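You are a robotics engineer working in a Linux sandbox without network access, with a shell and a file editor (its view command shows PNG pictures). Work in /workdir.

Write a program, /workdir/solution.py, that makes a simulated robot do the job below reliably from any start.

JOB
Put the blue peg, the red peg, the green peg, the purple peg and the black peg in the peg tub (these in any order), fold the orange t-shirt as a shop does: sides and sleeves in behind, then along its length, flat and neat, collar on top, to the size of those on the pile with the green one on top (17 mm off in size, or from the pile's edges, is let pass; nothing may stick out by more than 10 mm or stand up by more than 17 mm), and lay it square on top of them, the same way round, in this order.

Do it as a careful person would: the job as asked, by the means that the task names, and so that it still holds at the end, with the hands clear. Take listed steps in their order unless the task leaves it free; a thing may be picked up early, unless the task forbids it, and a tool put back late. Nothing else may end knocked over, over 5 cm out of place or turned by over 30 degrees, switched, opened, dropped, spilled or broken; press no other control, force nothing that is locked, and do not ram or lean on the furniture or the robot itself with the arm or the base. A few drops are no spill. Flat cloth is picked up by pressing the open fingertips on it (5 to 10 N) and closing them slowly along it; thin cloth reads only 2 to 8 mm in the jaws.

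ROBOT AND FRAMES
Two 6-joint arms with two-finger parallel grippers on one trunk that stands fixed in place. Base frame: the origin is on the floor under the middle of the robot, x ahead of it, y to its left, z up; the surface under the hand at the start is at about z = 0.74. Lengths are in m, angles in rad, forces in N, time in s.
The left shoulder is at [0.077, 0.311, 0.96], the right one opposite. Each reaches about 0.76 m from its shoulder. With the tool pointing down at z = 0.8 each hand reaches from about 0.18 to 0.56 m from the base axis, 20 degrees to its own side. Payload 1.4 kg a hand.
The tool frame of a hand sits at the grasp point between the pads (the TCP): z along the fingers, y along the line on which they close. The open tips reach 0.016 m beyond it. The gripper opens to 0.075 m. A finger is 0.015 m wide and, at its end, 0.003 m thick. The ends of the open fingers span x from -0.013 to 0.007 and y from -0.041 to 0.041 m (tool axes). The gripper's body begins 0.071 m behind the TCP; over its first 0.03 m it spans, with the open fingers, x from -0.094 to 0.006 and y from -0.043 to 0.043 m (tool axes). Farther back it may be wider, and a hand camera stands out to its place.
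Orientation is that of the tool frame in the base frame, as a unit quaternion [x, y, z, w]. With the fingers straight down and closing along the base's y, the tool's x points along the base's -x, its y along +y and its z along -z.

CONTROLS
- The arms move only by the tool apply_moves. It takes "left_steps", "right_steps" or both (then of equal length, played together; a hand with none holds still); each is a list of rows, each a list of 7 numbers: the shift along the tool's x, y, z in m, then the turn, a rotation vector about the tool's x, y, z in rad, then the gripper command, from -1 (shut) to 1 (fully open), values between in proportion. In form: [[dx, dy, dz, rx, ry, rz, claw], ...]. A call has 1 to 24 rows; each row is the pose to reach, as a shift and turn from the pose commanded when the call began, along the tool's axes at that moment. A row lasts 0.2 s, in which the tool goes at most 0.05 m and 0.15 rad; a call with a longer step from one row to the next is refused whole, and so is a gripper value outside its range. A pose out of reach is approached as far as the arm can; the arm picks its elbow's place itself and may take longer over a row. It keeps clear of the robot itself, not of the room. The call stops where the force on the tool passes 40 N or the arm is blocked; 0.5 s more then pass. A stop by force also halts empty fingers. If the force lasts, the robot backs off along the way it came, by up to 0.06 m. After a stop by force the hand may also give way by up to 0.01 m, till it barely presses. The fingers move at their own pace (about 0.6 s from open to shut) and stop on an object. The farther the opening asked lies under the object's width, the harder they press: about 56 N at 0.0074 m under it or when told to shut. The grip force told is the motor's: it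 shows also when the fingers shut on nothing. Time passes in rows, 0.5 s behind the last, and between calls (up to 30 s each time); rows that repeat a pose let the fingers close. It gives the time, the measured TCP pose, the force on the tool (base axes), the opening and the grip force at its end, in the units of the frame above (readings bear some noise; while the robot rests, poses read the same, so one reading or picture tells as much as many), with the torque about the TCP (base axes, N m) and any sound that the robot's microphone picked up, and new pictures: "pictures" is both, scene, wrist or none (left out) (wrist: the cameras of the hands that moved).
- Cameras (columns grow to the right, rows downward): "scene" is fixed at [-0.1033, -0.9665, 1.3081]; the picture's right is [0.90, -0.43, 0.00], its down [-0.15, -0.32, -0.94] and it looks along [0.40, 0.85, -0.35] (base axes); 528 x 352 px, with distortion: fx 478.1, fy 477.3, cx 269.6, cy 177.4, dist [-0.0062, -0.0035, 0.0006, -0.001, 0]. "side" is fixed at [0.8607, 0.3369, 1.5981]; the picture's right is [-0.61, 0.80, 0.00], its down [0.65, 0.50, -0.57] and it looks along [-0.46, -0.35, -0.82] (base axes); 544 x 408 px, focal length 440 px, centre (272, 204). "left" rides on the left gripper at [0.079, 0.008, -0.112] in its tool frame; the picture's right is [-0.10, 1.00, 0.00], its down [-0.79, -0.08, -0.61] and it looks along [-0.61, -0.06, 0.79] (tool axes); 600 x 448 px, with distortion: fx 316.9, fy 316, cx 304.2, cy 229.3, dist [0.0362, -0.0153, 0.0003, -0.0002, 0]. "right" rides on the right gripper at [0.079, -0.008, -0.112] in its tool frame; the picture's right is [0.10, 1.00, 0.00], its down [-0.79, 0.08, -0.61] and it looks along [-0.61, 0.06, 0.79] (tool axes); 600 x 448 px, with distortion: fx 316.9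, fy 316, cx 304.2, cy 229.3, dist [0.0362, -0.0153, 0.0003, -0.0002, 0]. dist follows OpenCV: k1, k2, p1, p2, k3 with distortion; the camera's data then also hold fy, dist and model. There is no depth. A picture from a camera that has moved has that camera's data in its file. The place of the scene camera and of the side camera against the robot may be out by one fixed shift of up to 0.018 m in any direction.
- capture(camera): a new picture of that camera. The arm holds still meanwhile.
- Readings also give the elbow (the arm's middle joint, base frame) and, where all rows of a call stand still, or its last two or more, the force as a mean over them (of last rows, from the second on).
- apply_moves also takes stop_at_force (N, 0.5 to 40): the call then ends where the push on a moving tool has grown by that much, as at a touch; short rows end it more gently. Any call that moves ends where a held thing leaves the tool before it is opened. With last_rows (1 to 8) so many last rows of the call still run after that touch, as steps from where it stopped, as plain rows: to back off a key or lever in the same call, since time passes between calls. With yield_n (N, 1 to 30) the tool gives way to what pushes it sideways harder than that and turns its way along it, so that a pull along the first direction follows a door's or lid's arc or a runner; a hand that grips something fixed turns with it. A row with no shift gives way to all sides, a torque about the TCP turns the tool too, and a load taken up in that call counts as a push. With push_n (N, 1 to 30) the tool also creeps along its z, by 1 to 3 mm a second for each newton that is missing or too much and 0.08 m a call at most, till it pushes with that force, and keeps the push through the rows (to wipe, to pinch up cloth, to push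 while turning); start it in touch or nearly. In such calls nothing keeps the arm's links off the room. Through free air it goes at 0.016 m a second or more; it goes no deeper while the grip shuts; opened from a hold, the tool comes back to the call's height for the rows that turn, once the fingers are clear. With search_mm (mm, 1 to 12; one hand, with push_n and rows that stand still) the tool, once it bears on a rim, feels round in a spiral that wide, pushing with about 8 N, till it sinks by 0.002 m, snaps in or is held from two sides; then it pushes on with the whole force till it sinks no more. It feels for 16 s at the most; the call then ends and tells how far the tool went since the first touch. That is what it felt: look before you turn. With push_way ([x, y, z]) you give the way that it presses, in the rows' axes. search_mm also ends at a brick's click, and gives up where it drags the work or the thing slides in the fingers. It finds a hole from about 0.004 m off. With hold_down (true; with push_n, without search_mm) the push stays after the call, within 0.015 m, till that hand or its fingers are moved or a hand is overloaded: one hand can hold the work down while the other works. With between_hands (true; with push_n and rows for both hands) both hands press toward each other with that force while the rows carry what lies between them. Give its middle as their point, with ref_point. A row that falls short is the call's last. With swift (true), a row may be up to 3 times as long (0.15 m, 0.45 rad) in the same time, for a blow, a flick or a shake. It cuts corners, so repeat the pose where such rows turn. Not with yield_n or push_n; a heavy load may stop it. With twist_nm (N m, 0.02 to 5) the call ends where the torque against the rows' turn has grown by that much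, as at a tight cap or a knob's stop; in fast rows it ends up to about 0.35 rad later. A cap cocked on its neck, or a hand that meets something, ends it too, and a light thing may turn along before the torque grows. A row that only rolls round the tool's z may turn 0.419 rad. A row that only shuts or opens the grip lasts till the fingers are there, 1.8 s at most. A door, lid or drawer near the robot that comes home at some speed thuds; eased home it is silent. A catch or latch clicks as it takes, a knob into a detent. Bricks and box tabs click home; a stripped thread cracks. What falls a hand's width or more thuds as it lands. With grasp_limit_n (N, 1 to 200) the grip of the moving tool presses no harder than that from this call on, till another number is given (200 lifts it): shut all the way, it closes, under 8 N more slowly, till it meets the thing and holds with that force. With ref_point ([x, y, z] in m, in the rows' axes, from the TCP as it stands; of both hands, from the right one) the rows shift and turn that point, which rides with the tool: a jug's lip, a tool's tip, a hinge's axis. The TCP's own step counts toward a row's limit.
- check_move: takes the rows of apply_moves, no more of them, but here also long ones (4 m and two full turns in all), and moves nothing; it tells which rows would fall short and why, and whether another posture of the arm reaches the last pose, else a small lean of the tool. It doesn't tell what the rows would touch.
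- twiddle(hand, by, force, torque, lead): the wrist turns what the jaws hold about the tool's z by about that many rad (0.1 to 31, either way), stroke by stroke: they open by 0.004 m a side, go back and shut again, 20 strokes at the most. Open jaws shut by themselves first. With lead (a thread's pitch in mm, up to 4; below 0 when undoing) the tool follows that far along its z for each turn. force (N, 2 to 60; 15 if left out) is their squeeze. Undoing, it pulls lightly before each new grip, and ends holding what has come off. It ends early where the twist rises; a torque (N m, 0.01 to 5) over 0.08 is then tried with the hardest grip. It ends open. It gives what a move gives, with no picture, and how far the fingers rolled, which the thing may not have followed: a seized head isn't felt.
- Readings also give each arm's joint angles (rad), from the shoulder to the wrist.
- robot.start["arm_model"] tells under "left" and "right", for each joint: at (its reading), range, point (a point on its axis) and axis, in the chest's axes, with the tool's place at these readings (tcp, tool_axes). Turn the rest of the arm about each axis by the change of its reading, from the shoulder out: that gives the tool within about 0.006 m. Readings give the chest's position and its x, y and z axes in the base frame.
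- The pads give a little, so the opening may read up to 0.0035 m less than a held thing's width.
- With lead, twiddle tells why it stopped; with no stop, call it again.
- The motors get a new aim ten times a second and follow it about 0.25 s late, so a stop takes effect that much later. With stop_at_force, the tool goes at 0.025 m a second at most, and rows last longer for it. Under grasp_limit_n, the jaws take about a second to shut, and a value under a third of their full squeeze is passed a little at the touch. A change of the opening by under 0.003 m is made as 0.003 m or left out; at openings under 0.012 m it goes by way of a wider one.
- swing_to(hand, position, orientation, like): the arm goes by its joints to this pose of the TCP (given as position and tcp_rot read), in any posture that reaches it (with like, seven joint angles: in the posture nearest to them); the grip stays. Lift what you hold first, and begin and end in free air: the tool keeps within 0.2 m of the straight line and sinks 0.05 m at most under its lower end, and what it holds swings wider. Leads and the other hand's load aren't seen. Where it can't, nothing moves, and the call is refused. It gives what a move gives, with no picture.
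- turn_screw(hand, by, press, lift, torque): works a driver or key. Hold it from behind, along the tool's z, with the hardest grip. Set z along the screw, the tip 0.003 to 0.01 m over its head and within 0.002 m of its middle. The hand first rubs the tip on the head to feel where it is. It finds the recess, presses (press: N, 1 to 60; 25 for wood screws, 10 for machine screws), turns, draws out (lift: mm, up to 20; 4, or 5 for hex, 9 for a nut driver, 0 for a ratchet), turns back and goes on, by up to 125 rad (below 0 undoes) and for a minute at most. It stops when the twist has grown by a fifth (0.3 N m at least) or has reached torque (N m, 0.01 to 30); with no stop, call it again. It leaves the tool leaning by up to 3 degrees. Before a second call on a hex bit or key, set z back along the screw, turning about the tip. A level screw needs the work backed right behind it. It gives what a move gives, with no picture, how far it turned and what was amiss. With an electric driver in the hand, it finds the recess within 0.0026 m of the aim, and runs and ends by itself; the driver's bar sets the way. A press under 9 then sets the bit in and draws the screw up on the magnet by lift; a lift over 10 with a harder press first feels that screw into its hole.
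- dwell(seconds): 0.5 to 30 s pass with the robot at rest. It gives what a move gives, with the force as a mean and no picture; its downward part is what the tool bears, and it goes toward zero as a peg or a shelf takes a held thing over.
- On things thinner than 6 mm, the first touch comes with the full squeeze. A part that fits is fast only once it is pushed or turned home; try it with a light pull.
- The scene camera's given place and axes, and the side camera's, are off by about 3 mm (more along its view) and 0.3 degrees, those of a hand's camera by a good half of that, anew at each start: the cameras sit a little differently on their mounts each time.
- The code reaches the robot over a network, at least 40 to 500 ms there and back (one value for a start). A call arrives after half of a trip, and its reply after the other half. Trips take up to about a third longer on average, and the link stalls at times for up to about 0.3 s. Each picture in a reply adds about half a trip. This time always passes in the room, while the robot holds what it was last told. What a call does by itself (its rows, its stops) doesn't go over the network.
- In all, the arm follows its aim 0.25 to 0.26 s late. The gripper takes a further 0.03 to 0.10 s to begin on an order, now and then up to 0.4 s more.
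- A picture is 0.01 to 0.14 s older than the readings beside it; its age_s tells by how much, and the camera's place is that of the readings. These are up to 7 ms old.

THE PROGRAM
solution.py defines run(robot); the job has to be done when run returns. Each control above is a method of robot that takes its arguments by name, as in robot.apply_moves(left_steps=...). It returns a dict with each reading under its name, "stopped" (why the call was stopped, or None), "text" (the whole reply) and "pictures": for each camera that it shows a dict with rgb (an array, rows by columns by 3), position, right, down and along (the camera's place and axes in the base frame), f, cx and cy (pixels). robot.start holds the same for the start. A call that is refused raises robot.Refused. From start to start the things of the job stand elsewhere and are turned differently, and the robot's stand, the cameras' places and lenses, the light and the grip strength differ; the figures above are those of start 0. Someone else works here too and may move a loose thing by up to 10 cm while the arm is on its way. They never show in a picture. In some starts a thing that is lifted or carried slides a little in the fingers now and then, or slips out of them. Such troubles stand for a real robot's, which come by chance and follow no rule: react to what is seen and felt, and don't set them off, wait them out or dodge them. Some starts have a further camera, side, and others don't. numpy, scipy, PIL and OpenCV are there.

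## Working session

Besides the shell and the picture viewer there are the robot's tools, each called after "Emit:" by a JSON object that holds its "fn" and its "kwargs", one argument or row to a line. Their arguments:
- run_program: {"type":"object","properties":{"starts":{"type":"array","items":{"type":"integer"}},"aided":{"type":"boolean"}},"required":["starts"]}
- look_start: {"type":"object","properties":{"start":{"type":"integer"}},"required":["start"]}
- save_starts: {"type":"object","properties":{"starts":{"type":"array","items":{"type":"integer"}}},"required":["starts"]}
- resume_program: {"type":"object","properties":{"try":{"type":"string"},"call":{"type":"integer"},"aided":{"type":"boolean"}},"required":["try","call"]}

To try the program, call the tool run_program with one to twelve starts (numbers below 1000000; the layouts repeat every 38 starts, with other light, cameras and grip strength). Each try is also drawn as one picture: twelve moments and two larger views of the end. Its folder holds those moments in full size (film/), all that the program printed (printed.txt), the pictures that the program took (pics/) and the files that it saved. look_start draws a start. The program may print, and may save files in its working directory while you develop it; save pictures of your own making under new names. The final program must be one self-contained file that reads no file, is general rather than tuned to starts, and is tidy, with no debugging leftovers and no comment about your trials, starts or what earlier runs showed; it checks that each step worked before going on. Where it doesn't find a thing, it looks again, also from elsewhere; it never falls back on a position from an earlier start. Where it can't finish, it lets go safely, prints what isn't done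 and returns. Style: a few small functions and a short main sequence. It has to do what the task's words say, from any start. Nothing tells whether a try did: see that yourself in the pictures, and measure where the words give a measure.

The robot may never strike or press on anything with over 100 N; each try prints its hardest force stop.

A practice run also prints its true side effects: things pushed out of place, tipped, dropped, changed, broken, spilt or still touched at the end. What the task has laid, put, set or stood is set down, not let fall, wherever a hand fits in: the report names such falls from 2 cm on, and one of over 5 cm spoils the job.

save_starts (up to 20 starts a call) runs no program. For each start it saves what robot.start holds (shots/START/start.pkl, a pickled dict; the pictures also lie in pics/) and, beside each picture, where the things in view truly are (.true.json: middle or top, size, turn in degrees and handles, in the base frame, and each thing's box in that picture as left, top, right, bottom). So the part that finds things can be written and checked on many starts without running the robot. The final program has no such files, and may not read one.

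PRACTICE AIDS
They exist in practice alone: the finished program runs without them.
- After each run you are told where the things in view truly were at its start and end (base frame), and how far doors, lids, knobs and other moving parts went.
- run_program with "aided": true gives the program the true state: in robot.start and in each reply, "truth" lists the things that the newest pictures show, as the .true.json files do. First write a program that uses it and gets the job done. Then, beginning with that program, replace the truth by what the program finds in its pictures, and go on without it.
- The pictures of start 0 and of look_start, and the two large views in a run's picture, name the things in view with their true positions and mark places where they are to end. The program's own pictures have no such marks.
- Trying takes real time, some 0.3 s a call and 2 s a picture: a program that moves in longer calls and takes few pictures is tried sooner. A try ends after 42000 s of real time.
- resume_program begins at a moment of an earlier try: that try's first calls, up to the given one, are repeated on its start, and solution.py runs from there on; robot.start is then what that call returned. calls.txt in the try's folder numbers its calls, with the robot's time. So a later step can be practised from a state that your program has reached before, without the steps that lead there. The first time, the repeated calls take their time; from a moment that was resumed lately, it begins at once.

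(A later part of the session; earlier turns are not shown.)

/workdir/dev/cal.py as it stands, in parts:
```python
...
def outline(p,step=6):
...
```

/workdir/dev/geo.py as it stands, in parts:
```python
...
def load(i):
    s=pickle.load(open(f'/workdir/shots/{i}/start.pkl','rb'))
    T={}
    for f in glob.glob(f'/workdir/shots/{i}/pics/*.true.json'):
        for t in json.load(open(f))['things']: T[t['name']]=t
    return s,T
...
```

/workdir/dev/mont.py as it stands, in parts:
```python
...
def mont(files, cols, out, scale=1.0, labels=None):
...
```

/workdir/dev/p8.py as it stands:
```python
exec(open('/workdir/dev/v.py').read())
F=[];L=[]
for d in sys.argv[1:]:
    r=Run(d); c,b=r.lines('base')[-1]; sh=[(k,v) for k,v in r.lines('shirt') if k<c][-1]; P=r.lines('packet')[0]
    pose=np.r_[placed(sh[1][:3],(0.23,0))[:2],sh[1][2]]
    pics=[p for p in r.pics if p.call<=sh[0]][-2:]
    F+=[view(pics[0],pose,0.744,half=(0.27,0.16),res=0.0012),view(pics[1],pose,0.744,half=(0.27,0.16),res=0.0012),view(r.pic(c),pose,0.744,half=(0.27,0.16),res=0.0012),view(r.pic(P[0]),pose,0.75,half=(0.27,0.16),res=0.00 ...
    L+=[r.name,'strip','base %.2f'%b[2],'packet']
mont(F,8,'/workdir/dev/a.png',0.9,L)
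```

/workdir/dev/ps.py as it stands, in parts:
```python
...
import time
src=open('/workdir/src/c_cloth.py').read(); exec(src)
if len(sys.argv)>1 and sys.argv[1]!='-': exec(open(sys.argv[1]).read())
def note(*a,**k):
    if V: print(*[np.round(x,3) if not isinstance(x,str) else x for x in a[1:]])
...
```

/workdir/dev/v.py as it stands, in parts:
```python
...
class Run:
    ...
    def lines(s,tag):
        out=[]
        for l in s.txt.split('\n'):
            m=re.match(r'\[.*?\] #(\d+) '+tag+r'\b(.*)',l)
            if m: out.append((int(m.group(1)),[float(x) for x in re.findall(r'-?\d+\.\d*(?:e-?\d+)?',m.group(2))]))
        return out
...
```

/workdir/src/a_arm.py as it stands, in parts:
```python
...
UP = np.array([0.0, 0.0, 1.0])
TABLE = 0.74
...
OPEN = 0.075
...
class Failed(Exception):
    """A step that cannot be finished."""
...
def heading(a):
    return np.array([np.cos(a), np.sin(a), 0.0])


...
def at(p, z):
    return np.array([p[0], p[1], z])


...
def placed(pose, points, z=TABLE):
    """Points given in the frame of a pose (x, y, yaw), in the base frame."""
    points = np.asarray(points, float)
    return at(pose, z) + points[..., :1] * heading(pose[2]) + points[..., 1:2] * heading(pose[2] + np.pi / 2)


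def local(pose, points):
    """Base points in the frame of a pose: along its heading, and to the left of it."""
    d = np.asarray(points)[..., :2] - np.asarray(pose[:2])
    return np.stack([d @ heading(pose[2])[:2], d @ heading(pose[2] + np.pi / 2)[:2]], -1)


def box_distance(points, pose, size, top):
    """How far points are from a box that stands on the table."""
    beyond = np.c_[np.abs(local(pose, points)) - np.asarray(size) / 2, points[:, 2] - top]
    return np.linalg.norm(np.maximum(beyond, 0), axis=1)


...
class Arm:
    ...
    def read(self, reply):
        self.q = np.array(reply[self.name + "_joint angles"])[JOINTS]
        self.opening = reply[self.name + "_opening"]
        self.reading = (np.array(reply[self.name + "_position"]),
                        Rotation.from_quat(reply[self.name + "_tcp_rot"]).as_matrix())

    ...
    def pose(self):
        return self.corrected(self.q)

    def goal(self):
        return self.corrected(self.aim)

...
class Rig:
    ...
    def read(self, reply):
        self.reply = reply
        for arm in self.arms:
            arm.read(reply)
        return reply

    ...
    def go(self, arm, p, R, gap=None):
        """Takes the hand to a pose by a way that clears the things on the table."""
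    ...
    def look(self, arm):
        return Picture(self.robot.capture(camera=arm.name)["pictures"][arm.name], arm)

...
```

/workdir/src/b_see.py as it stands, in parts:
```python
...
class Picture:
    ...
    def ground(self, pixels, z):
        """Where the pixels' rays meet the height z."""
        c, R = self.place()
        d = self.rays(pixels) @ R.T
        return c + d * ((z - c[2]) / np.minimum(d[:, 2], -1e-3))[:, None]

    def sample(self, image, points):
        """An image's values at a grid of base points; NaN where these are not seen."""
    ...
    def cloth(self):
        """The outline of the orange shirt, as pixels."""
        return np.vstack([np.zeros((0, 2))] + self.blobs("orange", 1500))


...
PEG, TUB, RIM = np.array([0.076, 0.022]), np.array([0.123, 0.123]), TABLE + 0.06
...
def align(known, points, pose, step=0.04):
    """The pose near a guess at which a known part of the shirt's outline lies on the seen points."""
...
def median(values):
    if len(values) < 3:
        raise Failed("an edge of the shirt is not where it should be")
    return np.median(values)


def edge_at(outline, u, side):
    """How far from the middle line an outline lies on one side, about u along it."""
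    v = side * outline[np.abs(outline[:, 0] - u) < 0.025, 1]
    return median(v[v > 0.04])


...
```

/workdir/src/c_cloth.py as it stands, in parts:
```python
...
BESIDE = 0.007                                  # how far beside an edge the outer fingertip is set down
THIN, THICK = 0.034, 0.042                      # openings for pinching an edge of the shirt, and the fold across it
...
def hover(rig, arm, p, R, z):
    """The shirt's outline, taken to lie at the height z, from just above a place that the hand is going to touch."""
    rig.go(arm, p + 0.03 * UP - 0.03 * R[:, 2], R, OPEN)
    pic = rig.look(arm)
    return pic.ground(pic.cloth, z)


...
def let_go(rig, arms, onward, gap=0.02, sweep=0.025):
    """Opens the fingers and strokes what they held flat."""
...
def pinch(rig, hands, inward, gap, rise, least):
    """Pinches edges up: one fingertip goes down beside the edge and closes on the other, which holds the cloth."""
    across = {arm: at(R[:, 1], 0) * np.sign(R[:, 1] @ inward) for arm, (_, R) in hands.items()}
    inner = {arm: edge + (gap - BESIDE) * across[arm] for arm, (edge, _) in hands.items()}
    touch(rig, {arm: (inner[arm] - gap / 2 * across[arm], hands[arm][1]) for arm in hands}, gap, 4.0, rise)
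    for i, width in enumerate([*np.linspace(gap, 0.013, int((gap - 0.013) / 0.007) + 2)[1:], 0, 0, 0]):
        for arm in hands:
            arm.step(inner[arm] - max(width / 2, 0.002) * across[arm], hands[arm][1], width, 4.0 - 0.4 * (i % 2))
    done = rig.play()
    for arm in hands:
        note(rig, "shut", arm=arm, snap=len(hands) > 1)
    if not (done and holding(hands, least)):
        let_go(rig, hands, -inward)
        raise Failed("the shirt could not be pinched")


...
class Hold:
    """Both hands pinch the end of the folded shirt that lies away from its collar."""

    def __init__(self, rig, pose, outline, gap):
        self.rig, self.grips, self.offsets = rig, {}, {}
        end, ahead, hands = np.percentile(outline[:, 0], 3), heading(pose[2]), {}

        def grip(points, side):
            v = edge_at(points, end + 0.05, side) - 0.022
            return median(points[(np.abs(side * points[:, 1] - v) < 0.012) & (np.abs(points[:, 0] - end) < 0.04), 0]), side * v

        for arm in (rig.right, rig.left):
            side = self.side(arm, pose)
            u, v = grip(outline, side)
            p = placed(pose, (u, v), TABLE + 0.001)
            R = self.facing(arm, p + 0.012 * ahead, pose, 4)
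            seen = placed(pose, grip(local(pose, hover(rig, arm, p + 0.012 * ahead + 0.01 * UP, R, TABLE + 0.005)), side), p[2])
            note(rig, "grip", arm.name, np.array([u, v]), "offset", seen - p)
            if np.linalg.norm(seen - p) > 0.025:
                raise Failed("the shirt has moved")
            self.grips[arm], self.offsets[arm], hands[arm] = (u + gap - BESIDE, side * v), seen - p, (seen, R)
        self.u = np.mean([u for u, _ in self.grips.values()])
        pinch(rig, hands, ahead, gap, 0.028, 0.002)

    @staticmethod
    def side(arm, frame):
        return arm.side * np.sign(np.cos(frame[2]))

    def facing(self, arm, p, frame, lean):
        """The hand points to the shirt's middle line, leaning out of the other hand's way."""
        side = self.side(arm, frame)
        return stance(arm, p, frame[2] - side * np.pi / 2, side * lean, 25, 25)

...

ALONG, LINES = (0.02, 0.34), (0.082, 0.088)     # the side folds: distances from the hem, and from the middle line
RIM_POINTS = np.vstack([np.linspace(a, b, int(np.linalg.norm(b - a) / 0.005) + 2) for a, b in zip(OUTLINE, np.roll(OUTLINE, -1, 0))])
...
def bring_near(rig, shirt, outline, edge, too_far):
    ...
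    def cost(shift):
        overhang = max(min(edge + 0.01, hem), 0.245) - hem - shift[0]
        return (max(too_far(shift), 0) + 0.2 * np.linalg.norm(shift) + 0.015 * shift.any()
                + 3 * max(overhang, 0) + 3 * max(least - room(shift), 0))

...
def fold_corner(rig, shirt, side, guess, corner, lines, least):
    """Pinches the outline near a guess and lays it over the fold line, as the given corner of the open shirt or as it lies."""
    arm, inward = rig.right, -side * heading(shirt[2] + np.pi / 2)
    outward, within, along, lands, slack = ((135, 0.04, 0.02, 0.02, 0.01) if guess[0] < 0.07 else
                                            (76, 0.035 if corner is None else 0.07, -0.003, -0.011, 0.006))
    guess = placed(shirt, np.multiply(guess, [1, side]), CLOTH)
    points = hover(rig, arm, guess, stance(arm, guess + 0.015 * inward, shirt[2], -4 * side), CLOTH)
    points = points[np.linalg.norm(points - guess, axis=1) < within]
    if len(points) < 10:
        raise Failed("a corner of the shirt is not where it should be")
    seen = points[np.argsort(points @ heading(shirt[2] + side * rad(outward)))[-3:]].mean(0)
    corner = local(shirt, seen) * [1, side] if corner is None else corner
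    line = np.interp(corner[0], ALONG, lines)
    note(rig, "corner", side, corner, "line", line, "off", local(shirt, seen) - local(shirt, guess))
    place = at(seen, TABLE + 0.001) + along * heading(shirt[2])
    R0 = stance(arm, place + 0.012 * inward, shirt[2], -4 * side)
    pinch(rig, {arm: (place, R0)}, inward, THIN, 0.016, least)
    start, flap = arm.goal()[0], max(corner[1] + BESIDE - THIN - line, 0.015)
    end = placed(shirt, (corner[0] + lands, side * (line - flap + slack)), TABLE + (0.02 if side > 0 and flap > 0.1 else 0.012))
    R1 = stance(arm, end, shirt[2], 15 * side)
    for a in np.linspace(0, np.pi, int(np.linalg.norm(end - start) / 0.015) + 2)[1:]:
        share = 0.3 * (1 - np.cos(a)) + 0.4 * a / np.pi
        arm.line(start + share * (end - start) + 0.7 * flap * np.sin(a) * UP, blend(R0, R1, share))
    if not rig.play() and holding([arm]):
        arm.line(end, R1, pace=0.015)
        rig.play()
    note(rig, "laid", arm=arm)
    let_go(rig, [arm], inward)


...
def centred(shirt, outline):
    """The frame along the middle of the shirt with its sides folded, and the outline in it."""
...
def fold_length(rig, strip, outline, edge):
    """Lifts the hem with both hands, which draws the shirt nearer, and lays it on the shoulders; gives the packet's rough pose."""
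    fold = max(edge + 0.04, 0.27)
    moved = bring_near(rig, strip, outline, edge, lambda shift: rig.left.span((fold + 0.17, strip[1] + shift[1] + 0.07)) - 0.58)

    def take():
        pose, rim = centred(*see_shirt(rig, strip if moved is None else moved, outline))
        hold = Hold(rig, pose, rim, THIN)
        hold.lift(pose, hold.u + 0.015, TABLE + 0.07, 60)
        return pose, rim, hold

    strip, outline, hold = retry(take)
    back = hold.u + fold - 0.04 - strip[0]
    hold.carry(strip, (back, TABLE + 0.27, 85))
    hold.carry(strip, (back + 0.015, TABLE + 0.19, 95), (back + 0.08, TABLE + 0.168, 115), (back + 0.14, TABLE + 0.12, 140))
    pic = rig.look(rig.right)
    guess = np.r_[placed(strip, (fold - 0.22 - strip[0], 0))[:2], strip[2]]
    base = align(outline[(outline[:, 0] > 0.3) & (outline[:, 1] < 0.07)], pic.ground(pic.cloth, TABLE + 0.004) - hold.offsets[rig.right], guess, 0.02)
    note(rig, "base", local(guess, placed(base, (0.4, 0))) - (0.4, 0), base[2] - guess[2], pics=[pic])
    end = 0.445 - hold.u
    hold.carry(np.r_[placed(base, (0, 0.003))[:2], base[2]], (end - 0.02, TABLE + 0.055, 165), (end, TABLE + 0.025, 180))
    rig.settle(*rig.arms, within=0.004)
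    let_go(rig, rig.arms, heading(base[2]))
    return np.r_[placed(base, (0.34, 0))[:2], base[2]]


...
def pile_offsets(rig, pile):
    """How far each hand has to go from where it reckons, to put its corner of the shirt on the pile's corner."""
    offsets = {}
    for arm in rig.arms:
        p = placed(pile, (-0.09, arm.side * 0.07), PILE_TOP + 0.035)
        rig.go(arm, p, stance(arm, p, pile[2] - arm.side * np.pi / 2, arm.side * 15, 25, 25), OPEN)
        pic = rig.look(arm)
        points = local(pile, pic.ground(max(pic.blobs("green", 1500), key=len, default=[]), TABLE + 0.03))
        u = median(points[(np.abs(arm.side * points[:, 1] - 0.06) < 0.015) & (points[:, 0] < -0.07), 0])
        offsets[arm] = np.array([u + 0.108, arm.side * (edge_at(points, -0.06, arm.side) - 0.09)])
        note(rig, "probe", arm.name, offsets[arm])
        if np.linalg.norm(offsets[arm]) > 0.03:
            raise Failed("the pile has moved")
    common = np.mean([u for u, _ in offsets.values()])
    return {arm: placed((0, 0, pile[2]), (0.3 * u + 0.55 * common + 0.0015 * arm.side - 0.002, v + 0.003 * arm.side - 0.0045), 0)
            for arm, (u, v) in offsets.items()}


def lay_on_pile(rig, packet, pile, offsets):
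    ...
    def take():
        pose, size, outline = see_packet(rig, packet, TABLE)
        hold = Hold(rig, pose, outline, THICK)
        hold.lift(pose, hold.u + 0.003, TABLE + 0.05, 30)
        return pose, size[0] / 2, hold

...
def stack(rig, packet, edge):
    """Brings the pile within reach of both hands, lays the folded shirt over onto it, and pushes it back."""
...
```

```bash
cd /workdir; python - <<'EOF'
def sub(f,a,b,n=1):
    s=open(f).read(); assert s.count(a)==n,(a,s.count(a)); open(f,'w').write(s.replace(a,b))
f='src/c_cloth.py'
# C: hover above the tub's rim
sub(f,'''    rig.go(arm, p + 0.03 * UP - 0.03 * R[:, 2], R, OPEN)
    pic = rig.look(arm)
''','''    p = p + 0.03 * UP - 0.03 * R[:, 2]
    if box_distance(p[None], *rig.obstacles["tub"])[0] < 0.07:
        p[2] = RIM + 0.018
    rig.go(arm, p, R, OPEN)
    pic = rig.look(arm)
''')
# D: pinch
sub(f,'''    """Pinches edges up: one fingertip goes down beside the edge and closes on the other, which holds the cloth."""
''','''    """Pinches edges up: one fingertip goes down beside the edge and closes on the other, which holds the cloth.
    Gives how much farther in than meant each hand came down."""
''')
sub(f,'''for arm in hands}, gap, 4.0, rise)
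''','''for arm in hands}, gap, 4.3, rise)
    deeper = {arm: (arm.pose()[0] - arm.goal()[0]) @ inward for arm in hands}
''')
sub(f,"width, 4.0 - 0.4 * (i % 2))","width, 4.3 - 0.4 * (i % 2))")
sub(f,'''        let_go(rig, hands, -inward)
        raise Failed("the shirt could not be pinched")
''','''        let_go(rig, hands, -inward * done)
        raise Failed("the shirt could not be pinched")
    return deeper
''')
sub(f,"place = at(seen, TABLE + 0.001) + along","place = at(seen, TABLE + 0.002) + along")
# B, H: Hold
s=open(f).read(); a=s.index("    def __init__(self, rig, pose, outline, gap):"); b=s.index("    @staticmethod")
s=s[:a]+'''    def __init__(self, rig, pose, outline, gap, offsets=None):
        """With the hands' known offsets the grips are set square to the shirt; without, they follow its edge."""
        self.rig, self.offsets = rig, {}
        end, ahead, hands, grips = np.percentile(outline[:, 0], 3), heading(pose[2]), {}, {}

        def grip(points, side):
            v = edge_at(points, end + 0.05, side) - 0.022
            return median(points[(np.abs(side * points[:, 1] - v) < 0.012) & (np.abs(points[:, 0] - end) < 0.04), 0]), side * v

        for arm in (rig.right, rig.left):
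            side = self.side(arm, pose)
            u, v = grip(outline, side)
            p = placed(pose, (u, v), TABLE + 0.005)
            R = self.facing(arm, p + 0.012 * ahead, pose, 4)
            seen = placed(pose, grip(local(pose, hover(rig, arm, p + 0.012 * ahead + 0.006 * UP, R, p[2])), side), p[2])
            note(rig, "grip", arm.name, np.array([u, v]), "offset", seen - p)
            if np.linalg.norm(seen - p) > 0.04:
                raise Failed("the shirt has moved")
            grips[arm], self.offsets[arm], hands[arm] = (u, side * v), seen - p, (seen, R)
        if offsets:
            along = {arm: (p - offsets[arm]) @ ahead for arm, (p, _) in hands.items()}
            hands = {arm: (p + (np.mean([*along.values()]) - along[arm]) * ahead, R) for arm, (p, R) in hands.items()}
            grips = {arm: (np.mean([u for u, _ in grips.values()]), v) for arm, (_, v) in grips.items()}
        deeper = pinch(rig, hands, ahead, gap, 0.024, 0.002)
        self.grips = {arm: (u + gap - BESIDE + deeper[arm], v) for arm, (u, v) in grips.items()}
        self.u = np.mean([u for u, _ in self.grips.values()])
        note(rig, "deeper", np.array([*deeper.values()]))

'''+s[b:]
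open(f,'w').write(s)
sub(f,"hold = Hold(rig, pose, outline, THICK)","hold = Hold(rig, pose, outline, THICK, offsets)")
sub(f,"np.linalg.norm(offsets[arm]) > 0.03:","np.linalg.norm(offsets[arm]) > 0.04:")
sub(f,"(0.3 * u + 0.55 * common + 0.0015 * arm.side - 0.002, v + 0.003 * arm.side - 0.0045)","(0.5 * u + 0.35 * common - 0.0007 * arm.side - 0.002, v + 0.003 * arm.side - 0.0035)")
# E
sub(f,"(0.082, 0.088) ","(0.083, 0.084) ")
sub(f,"placed(base, (0, 0.003))","placed(base, (0, 0.008))")
sub(f,"hem), 0.245)","hem), 0.25)")
EOF
python dev/p8.py 019_start117 019_start116 019_start136 019_start123; cat dev/h7.py; python dev/h7.py '019*' | tail -15
```

```text
exec(open('/workdir/dev/v.py').read())
ST=np.array([-0.085,-0.06,0.05,0.08])
def edges(pts,side):
    out=[]
    for u in ST:
        v=side*pts[np.abs(pts[:,0]-u)<0.012,1]; v=v[(v>0.05)&(v<0.14)]
        out.append(np.median(v) if len(v) else np.nan)
    return np.array(out)
def ang(O):
    m=(edges(O,1)-edges(O,-1))/2; k=np.isfinite(m); return np.degrees(np.polyfit(ST[k],m[k],1)[0]) if k.sum()>1 else np.nan
def fold(O):
    f=O[(O[:,0]<-0.08)&(np.abs(O[:,1])<0.065)]; return -np.degrees(np.polyfit(f[:,1],f[:,0],1)[0])
rows=[]
for d in sorted(glob.glob('/workdir/runs/'+sys.argv[1])):
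    r=Run(d.split('/')[-1])
    if not r.lines('LAID'): continue
    c,l=r.lines('LAID')[0]; pc=r.lines('probe')[0][0]; pile=np.array([v for k,v in r.lines('pile') if k<c][-1][:3])
    g=[v for k,v in r.lines('grip (?:right|left)') if pc<k<c][-2:]; kc,pk=[(k,v) for k,v in r.lines('packet') if pc<k<c-8][-1]
    o=r.pic(c); O=local(pile,o.ground(o.cloth,0.794)); b=r.pic(kc); B=local(pk[:3],b.ground(b.cloth,0.752))
    pr={h:r.lines('probe '+h)[-1][1] for h in('right','left')}
    sh=[v for k,v in r.lines('shut') if pc<k<c][-2:]; to=[v for k,v in r.lines('touch') if pc<k<c][-2:]; dn=[v for k,v in r.lines('down') if pc<k<c][-2:]
    sp=abs(g[0][1]-g[1][1]); D=lambda a,b:np.degrees((a-b)/sp)
    low,high=np.percentile(O,[0.5,99.5],axis=0)
    rows.append([ang(O),fold(O),ang(B),fold(B),D(g[0][0],g[1][0]),D(g[0][2],g[1][2]),D(pr['right'][0],pr['left'][0]),D(to[0][0],to[1][0])/1e3,D(sh[0][0],sh[1][0])/1e3,D(dn[1][0],dn[0][0])/1e3,sh[0][-2]*1e3,sh[1][-2]*1e3,np.degrees(pile[2]),np.degrees(wrap(pk[2]-np.pi))])
    print(r.name[4:].ljust(4),np.round(rows[-1],1),'over',(np.r_[-low-[.1145,.0945],high-[.1145,.0945]]*1e3).round(),'w',((edges(O,1)+edges(O,-1))*1e3).round(),r.truth(c,'orange')['top_z'])
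print('laid side, laid fold | before side, fold | grip, hover, probe, touch, shut, down | openR openL | pile packet   over: near right far left')
R=np.array(rows); print(np.nanmean(R,0).round(1)); print(np.nanstd(R,0).round(1)); k=np.isfinite(R).all(1); print(np.corrcoef(R[k].T)[:2].round(2))
116  [-0.2 -3.1  0.8 -0.6  0.4  0.7 -1.7 -0.6 -0.5 -0.7  6.9  7.1  2.5  1.5] over [-5.  4. 13.  2.] w [176. 175.  nan 194.] 0.813
117  [ 0.5  5.1  2.4 -1.2  1.4  0.4 -2.2 -0.5 -1.1 -1.1  6.6  6.4  2.9  0.8] over [ 25.  -5. -18.  28.] w [182. 189.  nan 151.] 0.809
118  [ 2.   0.8  1.9  0.3 -0.2  1.2 -1.5  1.9  3.4 -0.7  6.3  7.3  1.  -3.5] over [-9.  8.  6. -2.] w [186. 183.  nan 190.] 0.813
123  [-2.5  0.5  0.8 -1.1  1.9 -2.6 -5.2 -1.  -1.3  0.8  6.3  7.   8.   1.9] over [ 4. 11. -4. 11.] w [176. 179.  nan 201.] 0.816
126  [ 0.6  1.   0.9 -1.6  1.9  0.9 -4.7 -0.3 -1.8 -0.8  6.4  6.7  2.5  1.3] over [ 7. -9.  0. 12.] w [176. 175. 192. 191.] 0.813
127  [-1.3 -0.   1.1 -1.5  2.  -2.2 -5.  -3.4 -6.1  0.7  6.1  4.1 -5.6  1.7] over [-10.   3.   5.   9.] w [173. 177.  nan 194.] 0.817
130  [-2.2 -4.4  2.1 -1.   0.6  2.6 -1.1 -2.  -2.6 -1.3  6.1  6.1  2.9 -2.5] over [ 8. -3. -1. -2.] w [168. 168.  nan 176.] 0.819
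136  [-4.2 -8.5  3.  -0.8  4.1  0.8  1.2 -0.1 -1.7 -1.7  4.6  4.   3.7  0. ] over [ 8.  9.  6. -4.] w [175. 179.  nan 188.] 0.823
137  [-1.7 -0.2  1.5  0.3 -0.3  4.3 -0.5 -0.3 -0.7  0.2  4.6  7.   5.9 -2.1] over [ 10.  -6. -12.   2.] w [175. 175.  nan 165.] 0.818
142  [-7.  -0.6  2.6 -0.5  0.8  2.   0.8 -2.1 -1.8 -0.4  6.8  6.5  8.6 -0.5] over [ 6. 15. -7. -1.] w [175. 177.  nan 183.] 0.814
laid side, laid fold | before side, fold | grip, hover, probe, touch, shut, down | openR openL | pile packet   over: near right far left
[-1.6 -0.9  1.7 -0.8  1.3  0.8 -2.  -0.8 -1.4 -0.5  6.1  6.2  3.2 -0.1]
[2.5 3.5 0.8 0.6 1.2 1.9 2.2 1.3 2.2 0.8 0.8 1.1 3.8 1.8]
[[ 1.    0.46 -0.44 -0.02 -0.3  -0.1  -0.48  0.51  0.38 -0.03  0.19  0.34 -0.51 -0.07]
 [ 0.46  1.   -0.31 -0.09 -0.4  -0.18 -0.51  0.07  0.13  0.41  0.48  0.48 -0.04  0.14]]
```

View /workdir/dev/a.png

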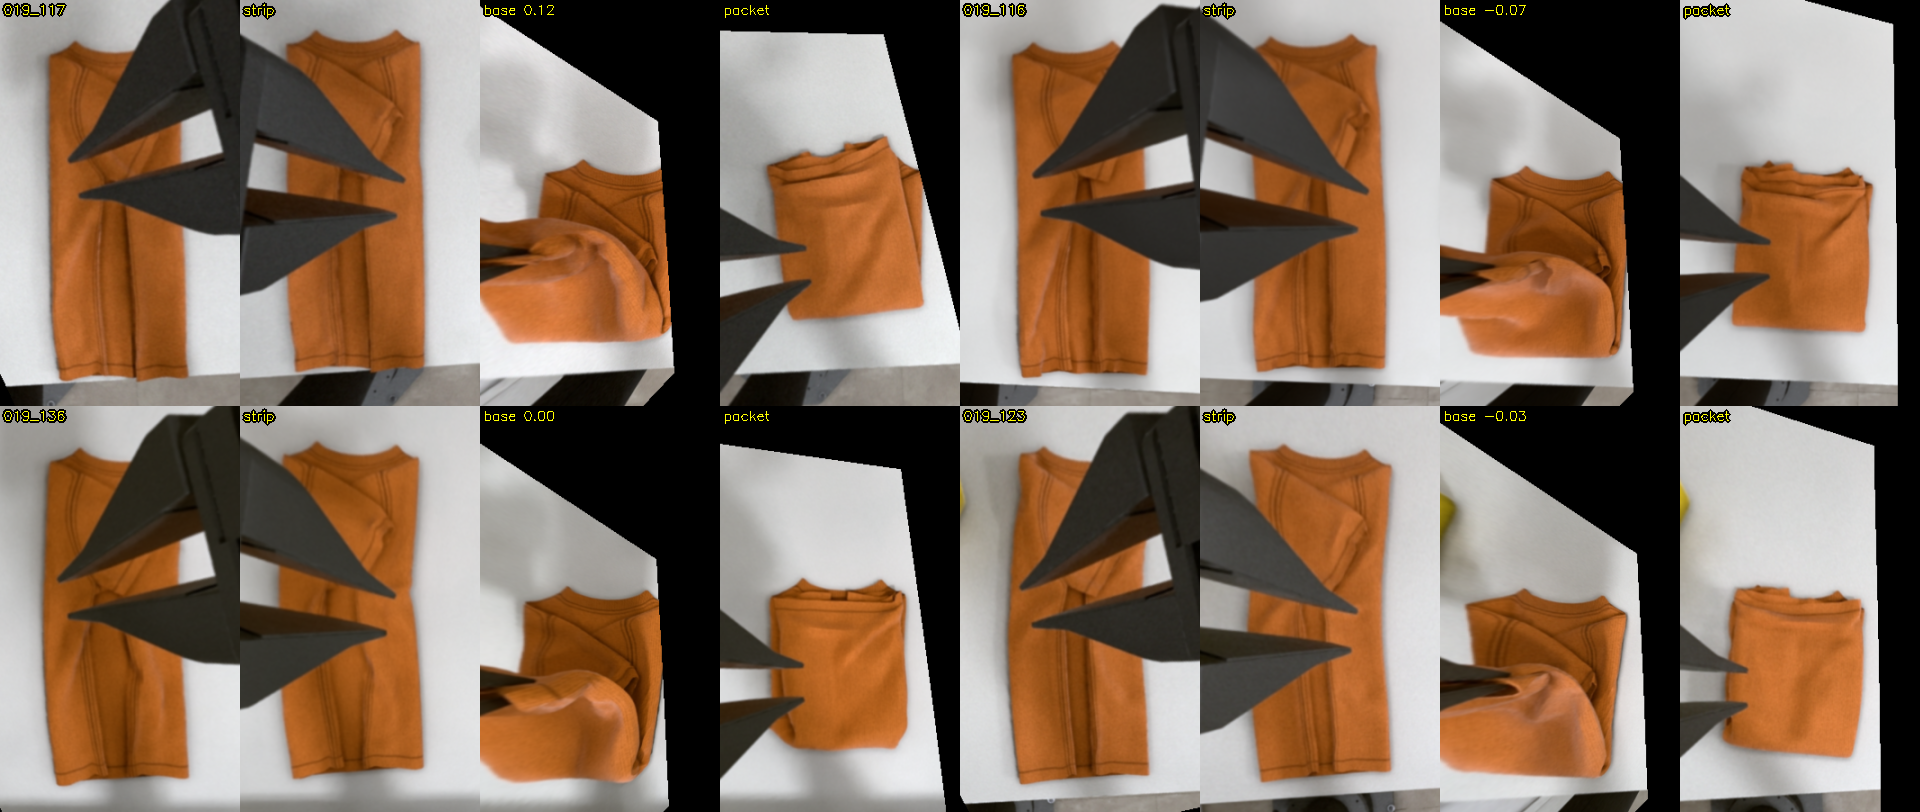

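```bash
cd /workdir; cat > dev/b1.py <<'EOF'
exec(open('/workdir/dev/v.py').read())
exec(open('/workdir/src/c_cloth.py').read())
note=lambda *a,**k:None
D=[]
for d in sorted(glob.glob('/workdir/runs/'+sys.argv[1])):
    r=Run(d.split('/')[-1])
    if not r.lines('base'): continue
    c,b=r.lines('base')[-1]; k,sh=[(k,v) for k,v in r.lines('shirt') if k<c][-1]
    pics=[p for p in r.pics if p.call<=k][-2:]; sh=np.array(sh[:3])
    pts=np.vstack([p.ground(p.cloth,TABLE+0.004) for p in pics]); strip,outline=centred(sh,local(sh,pts))
    edge=r.lines('slide')[0][1][-5]; fold=max(edge+0.04,0.27); off=np.r_[[v for k,v in r.lines('grip right') if k<c][-1][2:4],0]
    guess=np.r_[placed(strip,(fold-0.22-strip[0],0))[:2],strip[2]]; pic=r.pic(c)
    U,V=np.meshgrid(np.arange(0.5,0.2,-0.001),np.arange(0.15,-0.15,-0.001),indexing='ij'); Gd=placed(guess,np.stack([U,V],-1),TABLE+0.004)+off
    im=np.nan_to_num(np.dstack([pic.sample(pic.colour[...,k],Gd) for k in (2,1,0)])*215).clip(0,255).astype(np.uint8)
    seen=np.isfinite(pic.sample(pic.colour[...,0],Gd))
    D.append((r.name,outline,local(guess,pic.ground(pic.cloth,TABLE+0.004)-off),im,seen,b))
pickle.dump(D,open('/tmp/base.pkl','wb'))
EOF
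python dev/b1.py '01[79]*'; cat > dev/b2.py <<'EOF'
exec(open('/workdir/dev/v.py').read())
F=[];L=[]
for name,outline,pts,im,seen,b in pickle.load(open('/tmp/base.pkl','rb')):
    z=np.zeros(3); px=lambda p:np.clip(np.int32(np.c_[(0.15-p[:,1])*1e3,(0.5-p[:,0])*1e3]),0,299)
    def vis(k,pose):
        i=px(placed(pose,k+[0,-0.004])); return k[seen[i[:,1],i[:,0]]]
    a0=align(outline[(outline[:,0]>0.3)&(outline[:,1]<0.07)],pts,z,0.02)
    k1=outline[outline[:,0]>0.39]; a1=align(k1,pts,z,0.02)
    k2=vis(outline[(outline[:,0]>0.39)|((outline[:,0]>0.3)&(outline[:,1]<0))],a1); a2=align(k2,pts,a1,0.005)
    k3=vis(outline[(outline[:,0]>0.39)|((outline[:,0]>0.3)&(outline[:,1]<0))],z); a3=align(k3,pts,z,0.02)
    f=lambda a:np.r_[(placed(a,(0.42,0))[:2]-[0.42,0])*1e3,np.degrees(a[2])].round(1)
    print(name,f(a0),f(a1),f(a2),f(a3))
    im=im.copy()
    for a,k,col in((a2,k2,(255,0,0)),):
        i=px(placed(a,k)); im[i[:,1],i[:,0]]=col
    F.append(im);L.append(name)
mont(F,6,'/workdir/dev/a.png',1,L)
EOF
python dev/b2.py
```

```text
017_100 [ 7.  -6.3 -3.9] [ 7.1 -6.4 -2.7] [ 7.2 -6.8 -4.2] [ 7.4 -5.9 -2.7]
017_101 [6.7 0.6 3.1] [6.7 0.3 2.7] [ 6.6 -0.3  2.9] [ 6.5 -0.1  3. ]
017_103 [ 14.3 -18.7   0.2] [ 14.1 -20.5  -6.4] [ 13.7 -29.6  -7.3] [ 14.7 -20.2  -6.2]
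017_109 [13.   3.6 -1. ] [12.9  3.3 -1.1] [12.9  3.3 -1.2] [13.1  2.9 -1.6]
017_110 [ 6.8  1.  -2.3] [ 6.9  1.4 -3. ] [ 6.7  1.6 -1.5] [ 6.6  1.1 -2.3]
017_111 [16.8 -5.   0.2] [15.3 -8.5 -1.4] [15.1 -7.9 -2.1] [15.7 -7.  -1.3]
017_76 [13.6 -9.7  1.6] [ 13.2 -11.9   0.2] [ 13.  -12.4  -0.3] [ 13.1 -11.2   0.2]
017_77 [ 16.3 -21.9  -2.7] [14.8 -3.8 -4.1] [ 16.6 -19.4  -4.3] [ 16.7 -18.8  -4.1]
017_86 [11.5  6.5  2. ] [11.4  5.8  2.2] [11.5  6.4  1.9] [11.6  5.8  1.6]
017_87 [ 8.6 -4.6 -1. ] [ 8.2 -6.3  0.2] [ 8.6 -6.2 -0.2] [ 8.4 -5.6 -0.9]
017_93 [13.  10.   0.2] [12.2  5.9 -2. ] [12.2  7.2 -2.2] [13.1 10.6  0.2]
017_97 [ 17.6 -14.3  -2.7] [20.8 -0.8  0.9] [ 17.  -13.   -1.8] [ 13.  -19.8  -6.7]
019_116 [ 13.  -13.   -5.3] [16.7 -8.1 -5.6] [ 17.3 -13.1  -5.1] [ 17.4 -12.9  -5.1]
019_117 [ 1.2 -2.2  6.9] [ -9.1 -18.9  -8.4] [ -9.9 -19.8 -11.1] [ -9.2 -18.6  -8.4]
019_118 [13.4 -3.8 -4.5] [12.1 -4.8 -5.9] [12.6 -4.7 -5.3] [15.3 -3.  -3.5]
019_123 [-2.3 11.3 -2.7] [-3.1  8.4 -2.1] [-2.4 10.8 -3. ] [-2.9 10.8 -2.7]
019_126 [ 12.4 -27.5   0.2] [ 12.5 -25.2  -4.6] [ 12.4 -25.1  -4.8] [ 11.8 -21.2  -4.5]
019_127 [ 1.8 -1.7 -2.7] [ 1.9 -1.9 -3.8] [ 1.7 -1.7 -2.6] [ 1.7 -2.3 -2.9]
019_130 [ 19.5 -10.8  -4.9] [ 18.8 -13.9  -3.1] [ 18.8 -14.5  -3. ] [ 19.7 -10.6  -4.7]
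019_136 [ 8.7 -8.7  0.2] [  8.6 -12.2  -1.6] [  7.7 -13.   -0.7] [  8.8 -10.8  -1.8]
019_137 [ 5.7 12.2 -2.7] [ 4.8 11.3 -3.5] [ 4.9 11.3 -3.7] [ 4.1 10.2 -4.5]
019_142 [ 2.7 -1.9 -4.8] [ 2.6 -2.4 -4.1] [ 2.2 -2.5 -5.2] [ 2.6 -1.8 -4.5]
019_144 [-17.  -63.7  -5. ] [-37.4  67.2  11.3] [-37.5  67.4  14. ] [-38.5  74.6  11.3]
```

View /workdir/dev/a.png

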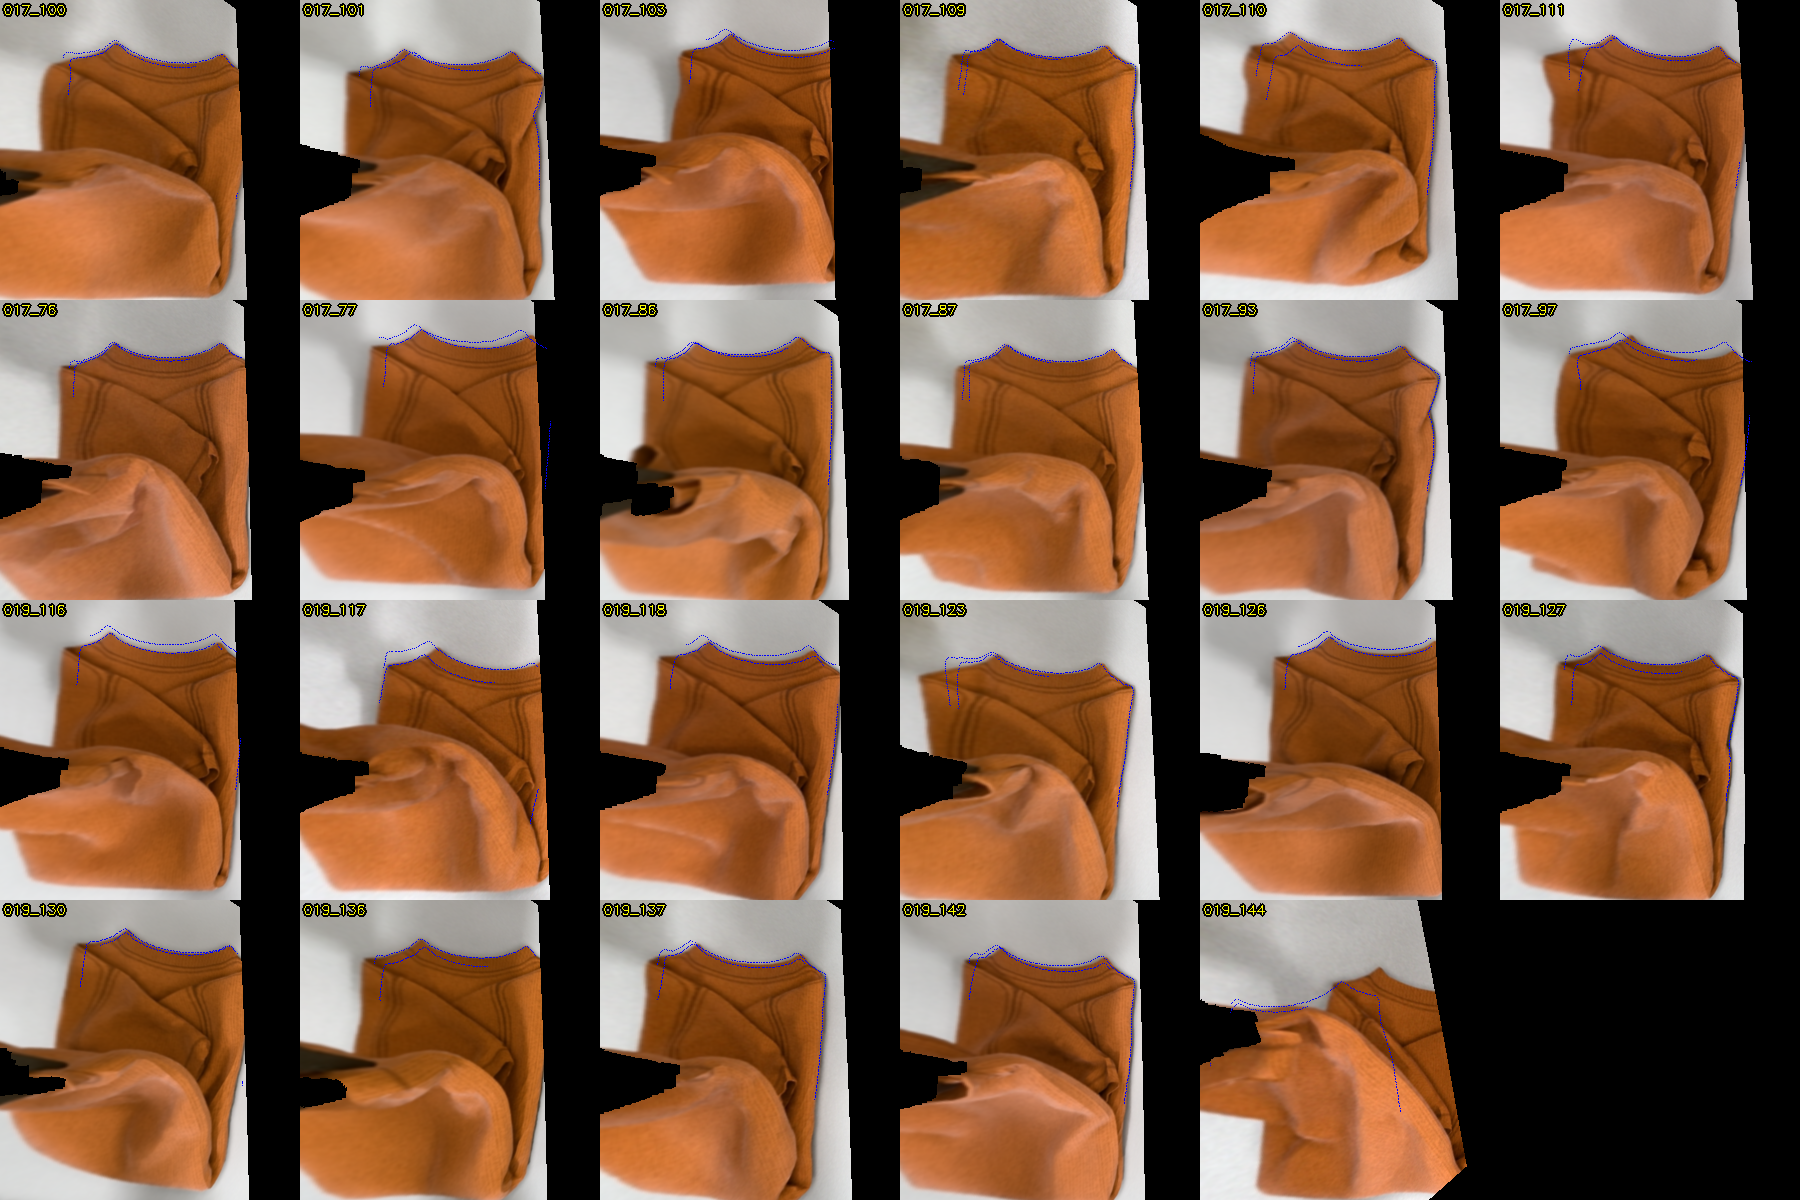

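```bash
cd /workdir; cat > dev/b2.py <<'EOF'
exec(open('/workdir/dev/v.py').read())
F=[];L=[]
for name,outline,pts,im,seen,b in pickle.load(open('/tmp/base.pkl','rb')):
    z=np.zeros(3); px=lambda p:np.clip(np.int32(np.c_[(0.15-p[:,1])*1e3,(0.5-p[:,0])*1e3]),0,299)
    def vis(k,pose):
        i=px(placed(pose,k+[0,-0.004])); return k[seen[i[:,1],i[:,0]]]
    K=outline[(outline[:,0]>0.3)&(outline[:,1]<0.07)]
    a0=align(K,pts,z,0.02)
    a1=align(outline[(outline[:,0]>0.41)&(np.abs(outline[:,1])<0.065)],pts,z,0.01)
    a2=align(vis(K,a1),pts,a1,0.005); k2=vis(K,a1)
    a3=z
    for st in (0.01,0.005): k3=vis(K,a3); a3=align(k3,pts,a3,st)
    f=lambda a:np.r_[(placed(a,(0.42,0))[:2]-[0.42,0])*1e3,np.degrees(a[2])].round(1)
    print(name,f(a0),f(a1),f(a2),f(a3))
    im=im.copy()
    i=px(pts); im[i[:,1],i[:,0]]=(0,255,0)
    for a,k,col in((a2,k2,(255,0,0)),):
        i=px(placed(a,k)); im[i[:,1],i[:,0]]=col
    F.append(im[:200]);L.append(name)
mont(F,5,'/workdir/dev/a.png',1.3,L)
EOF
python dev/b2.py
```

```text
017_100 [ 7.  -6.3 -3.9] [ 7.1 -6.4 -4.1] [ 7.7 -7.  -4.2] [ 7.1 -6.9 -4.1]
017_101 [6.7 0.6 3.1] [7.1 3.4 1.6] [ 6.7 -0.2  2.5] [ 6.4 -0.1  2.8]
017_103 [ 14.3 -18.7   0.2] [ 15.6 -30.8  -5.1] [ 15.6 -30.8  -5. ] [ 15.7 -30.9  -4.9]
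017_109 [13.   3.6 -1. ] [13.   1.5 -0.9] [13.1  3.3 -1.3] [13.1  2.8 -1.6]
017_110 [ 6.8  1.  -2.3] [ 6.4  2.5 -3. ] [ 6.8  2.1 -1.3] [ 6.6  1.  -2. ]
017_111 [16.8 -5.   0.2] [15.4 -7.  -2.1] [15.9 -6.9 -1.4] [15.2 -7.5 -1.8]
017_76 [13.6 -9.7  1.6] [ 13.1 -13.   -0.4] [ 13.  -13.   -0.5] [ 13.2 -12.9  -0.6]
017_77 [ 16.3 -21.9  -2.7] [ 16.2 -22.8  -2.3] [ 16.  -18.2  -4.3] [ 16.5 -18.7  -4.5]
017_86 [11.5  6.5  2. ] [11.5  4.8  2.7] [11.4  5.9  1.7] [11.1  5.8  1.6]
017_87 [ 8.6 -4.6 -1. ] [ 8.7 -6.1 -0.5] [ 8.6 -6.1 -0.7] [ 8.2 -6.3 -0.4]
017_93 [13.  10.   0.2] [12.4  3.5 -1.3] [12.2  7.  -2.1] [12.4  6.4 -2.7]
017_97 [ 17.6 -14.3  -2.7] [ 11.9 -22.   -4.7] [ 11.9 -22.   -4.7] [ 12.8 -19.2  -6.4]
019_116 [ 13.  -13.   -5.3] [ 17.4 -12.1  -4.8] [ 17.4 -12.2  -4.7] [ 17.4 -12.5  -4.9]
019_117 [ 1.2 -2.2  6.9] [-12.6 -33.3  -5.6] [-12.6 -33.3  -5.6] [-12.3 -32.9  -5.7]
019_118 [13.4 -3.8 -4.5] [15.  -3.9 -2.1] [15.4 -2.7 -3.8] [12.3 -4.6 -5.2]
019_123 [-2.3 11.3 -2.7] [-2.9  6.9 -2.2] [-2.5 11.1 -2.9] [-2.6 10.5 -3.2]
019_126 [ 12.4 -27.5   0.2] [ 13.  -22.6  -3. ] [ 14.3 -25.8  -2.9] [ 14.  -25.9  -2.1]
019_127 [ 1.8 -1.7 -2.7] [ 1.5 -4.2 -3. ] [ 1.6 -2.3 -3.2] [ 1.8 -1.7 -2.7]
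019_130 [ 19.5 -10.8  -4.9] [ 18.7 -15.6  -2.4] [ 18.7 -14.9  -2.6] [ 19.6 -12.   -4.9]
019_136 [ 8.7 -8.7  0.2] [ 9.9 -3.5 -4.8] [  9.2 -11.9  -2.5] [  8.7 -10.9  -1.8]
019_137 [ 5.7 12.2 -2.7] [ 5.   7.8 -3. ] [ 4.6 11.4 -3.5] [ 4.8 11.5 -3.4]
019_142 [ 2.7 -1.9 -4.8] [ 3.  -4.7 -3.4] [ 2.8 -1.7 -4.3] [ 2.7 -1.9 -4.8]
019_144 [-17.  -63.7  -5. ] [-13.2 -40.    5.6] [-12.  -58.2   2.9] [-7.7 27.9 -1.1]
```

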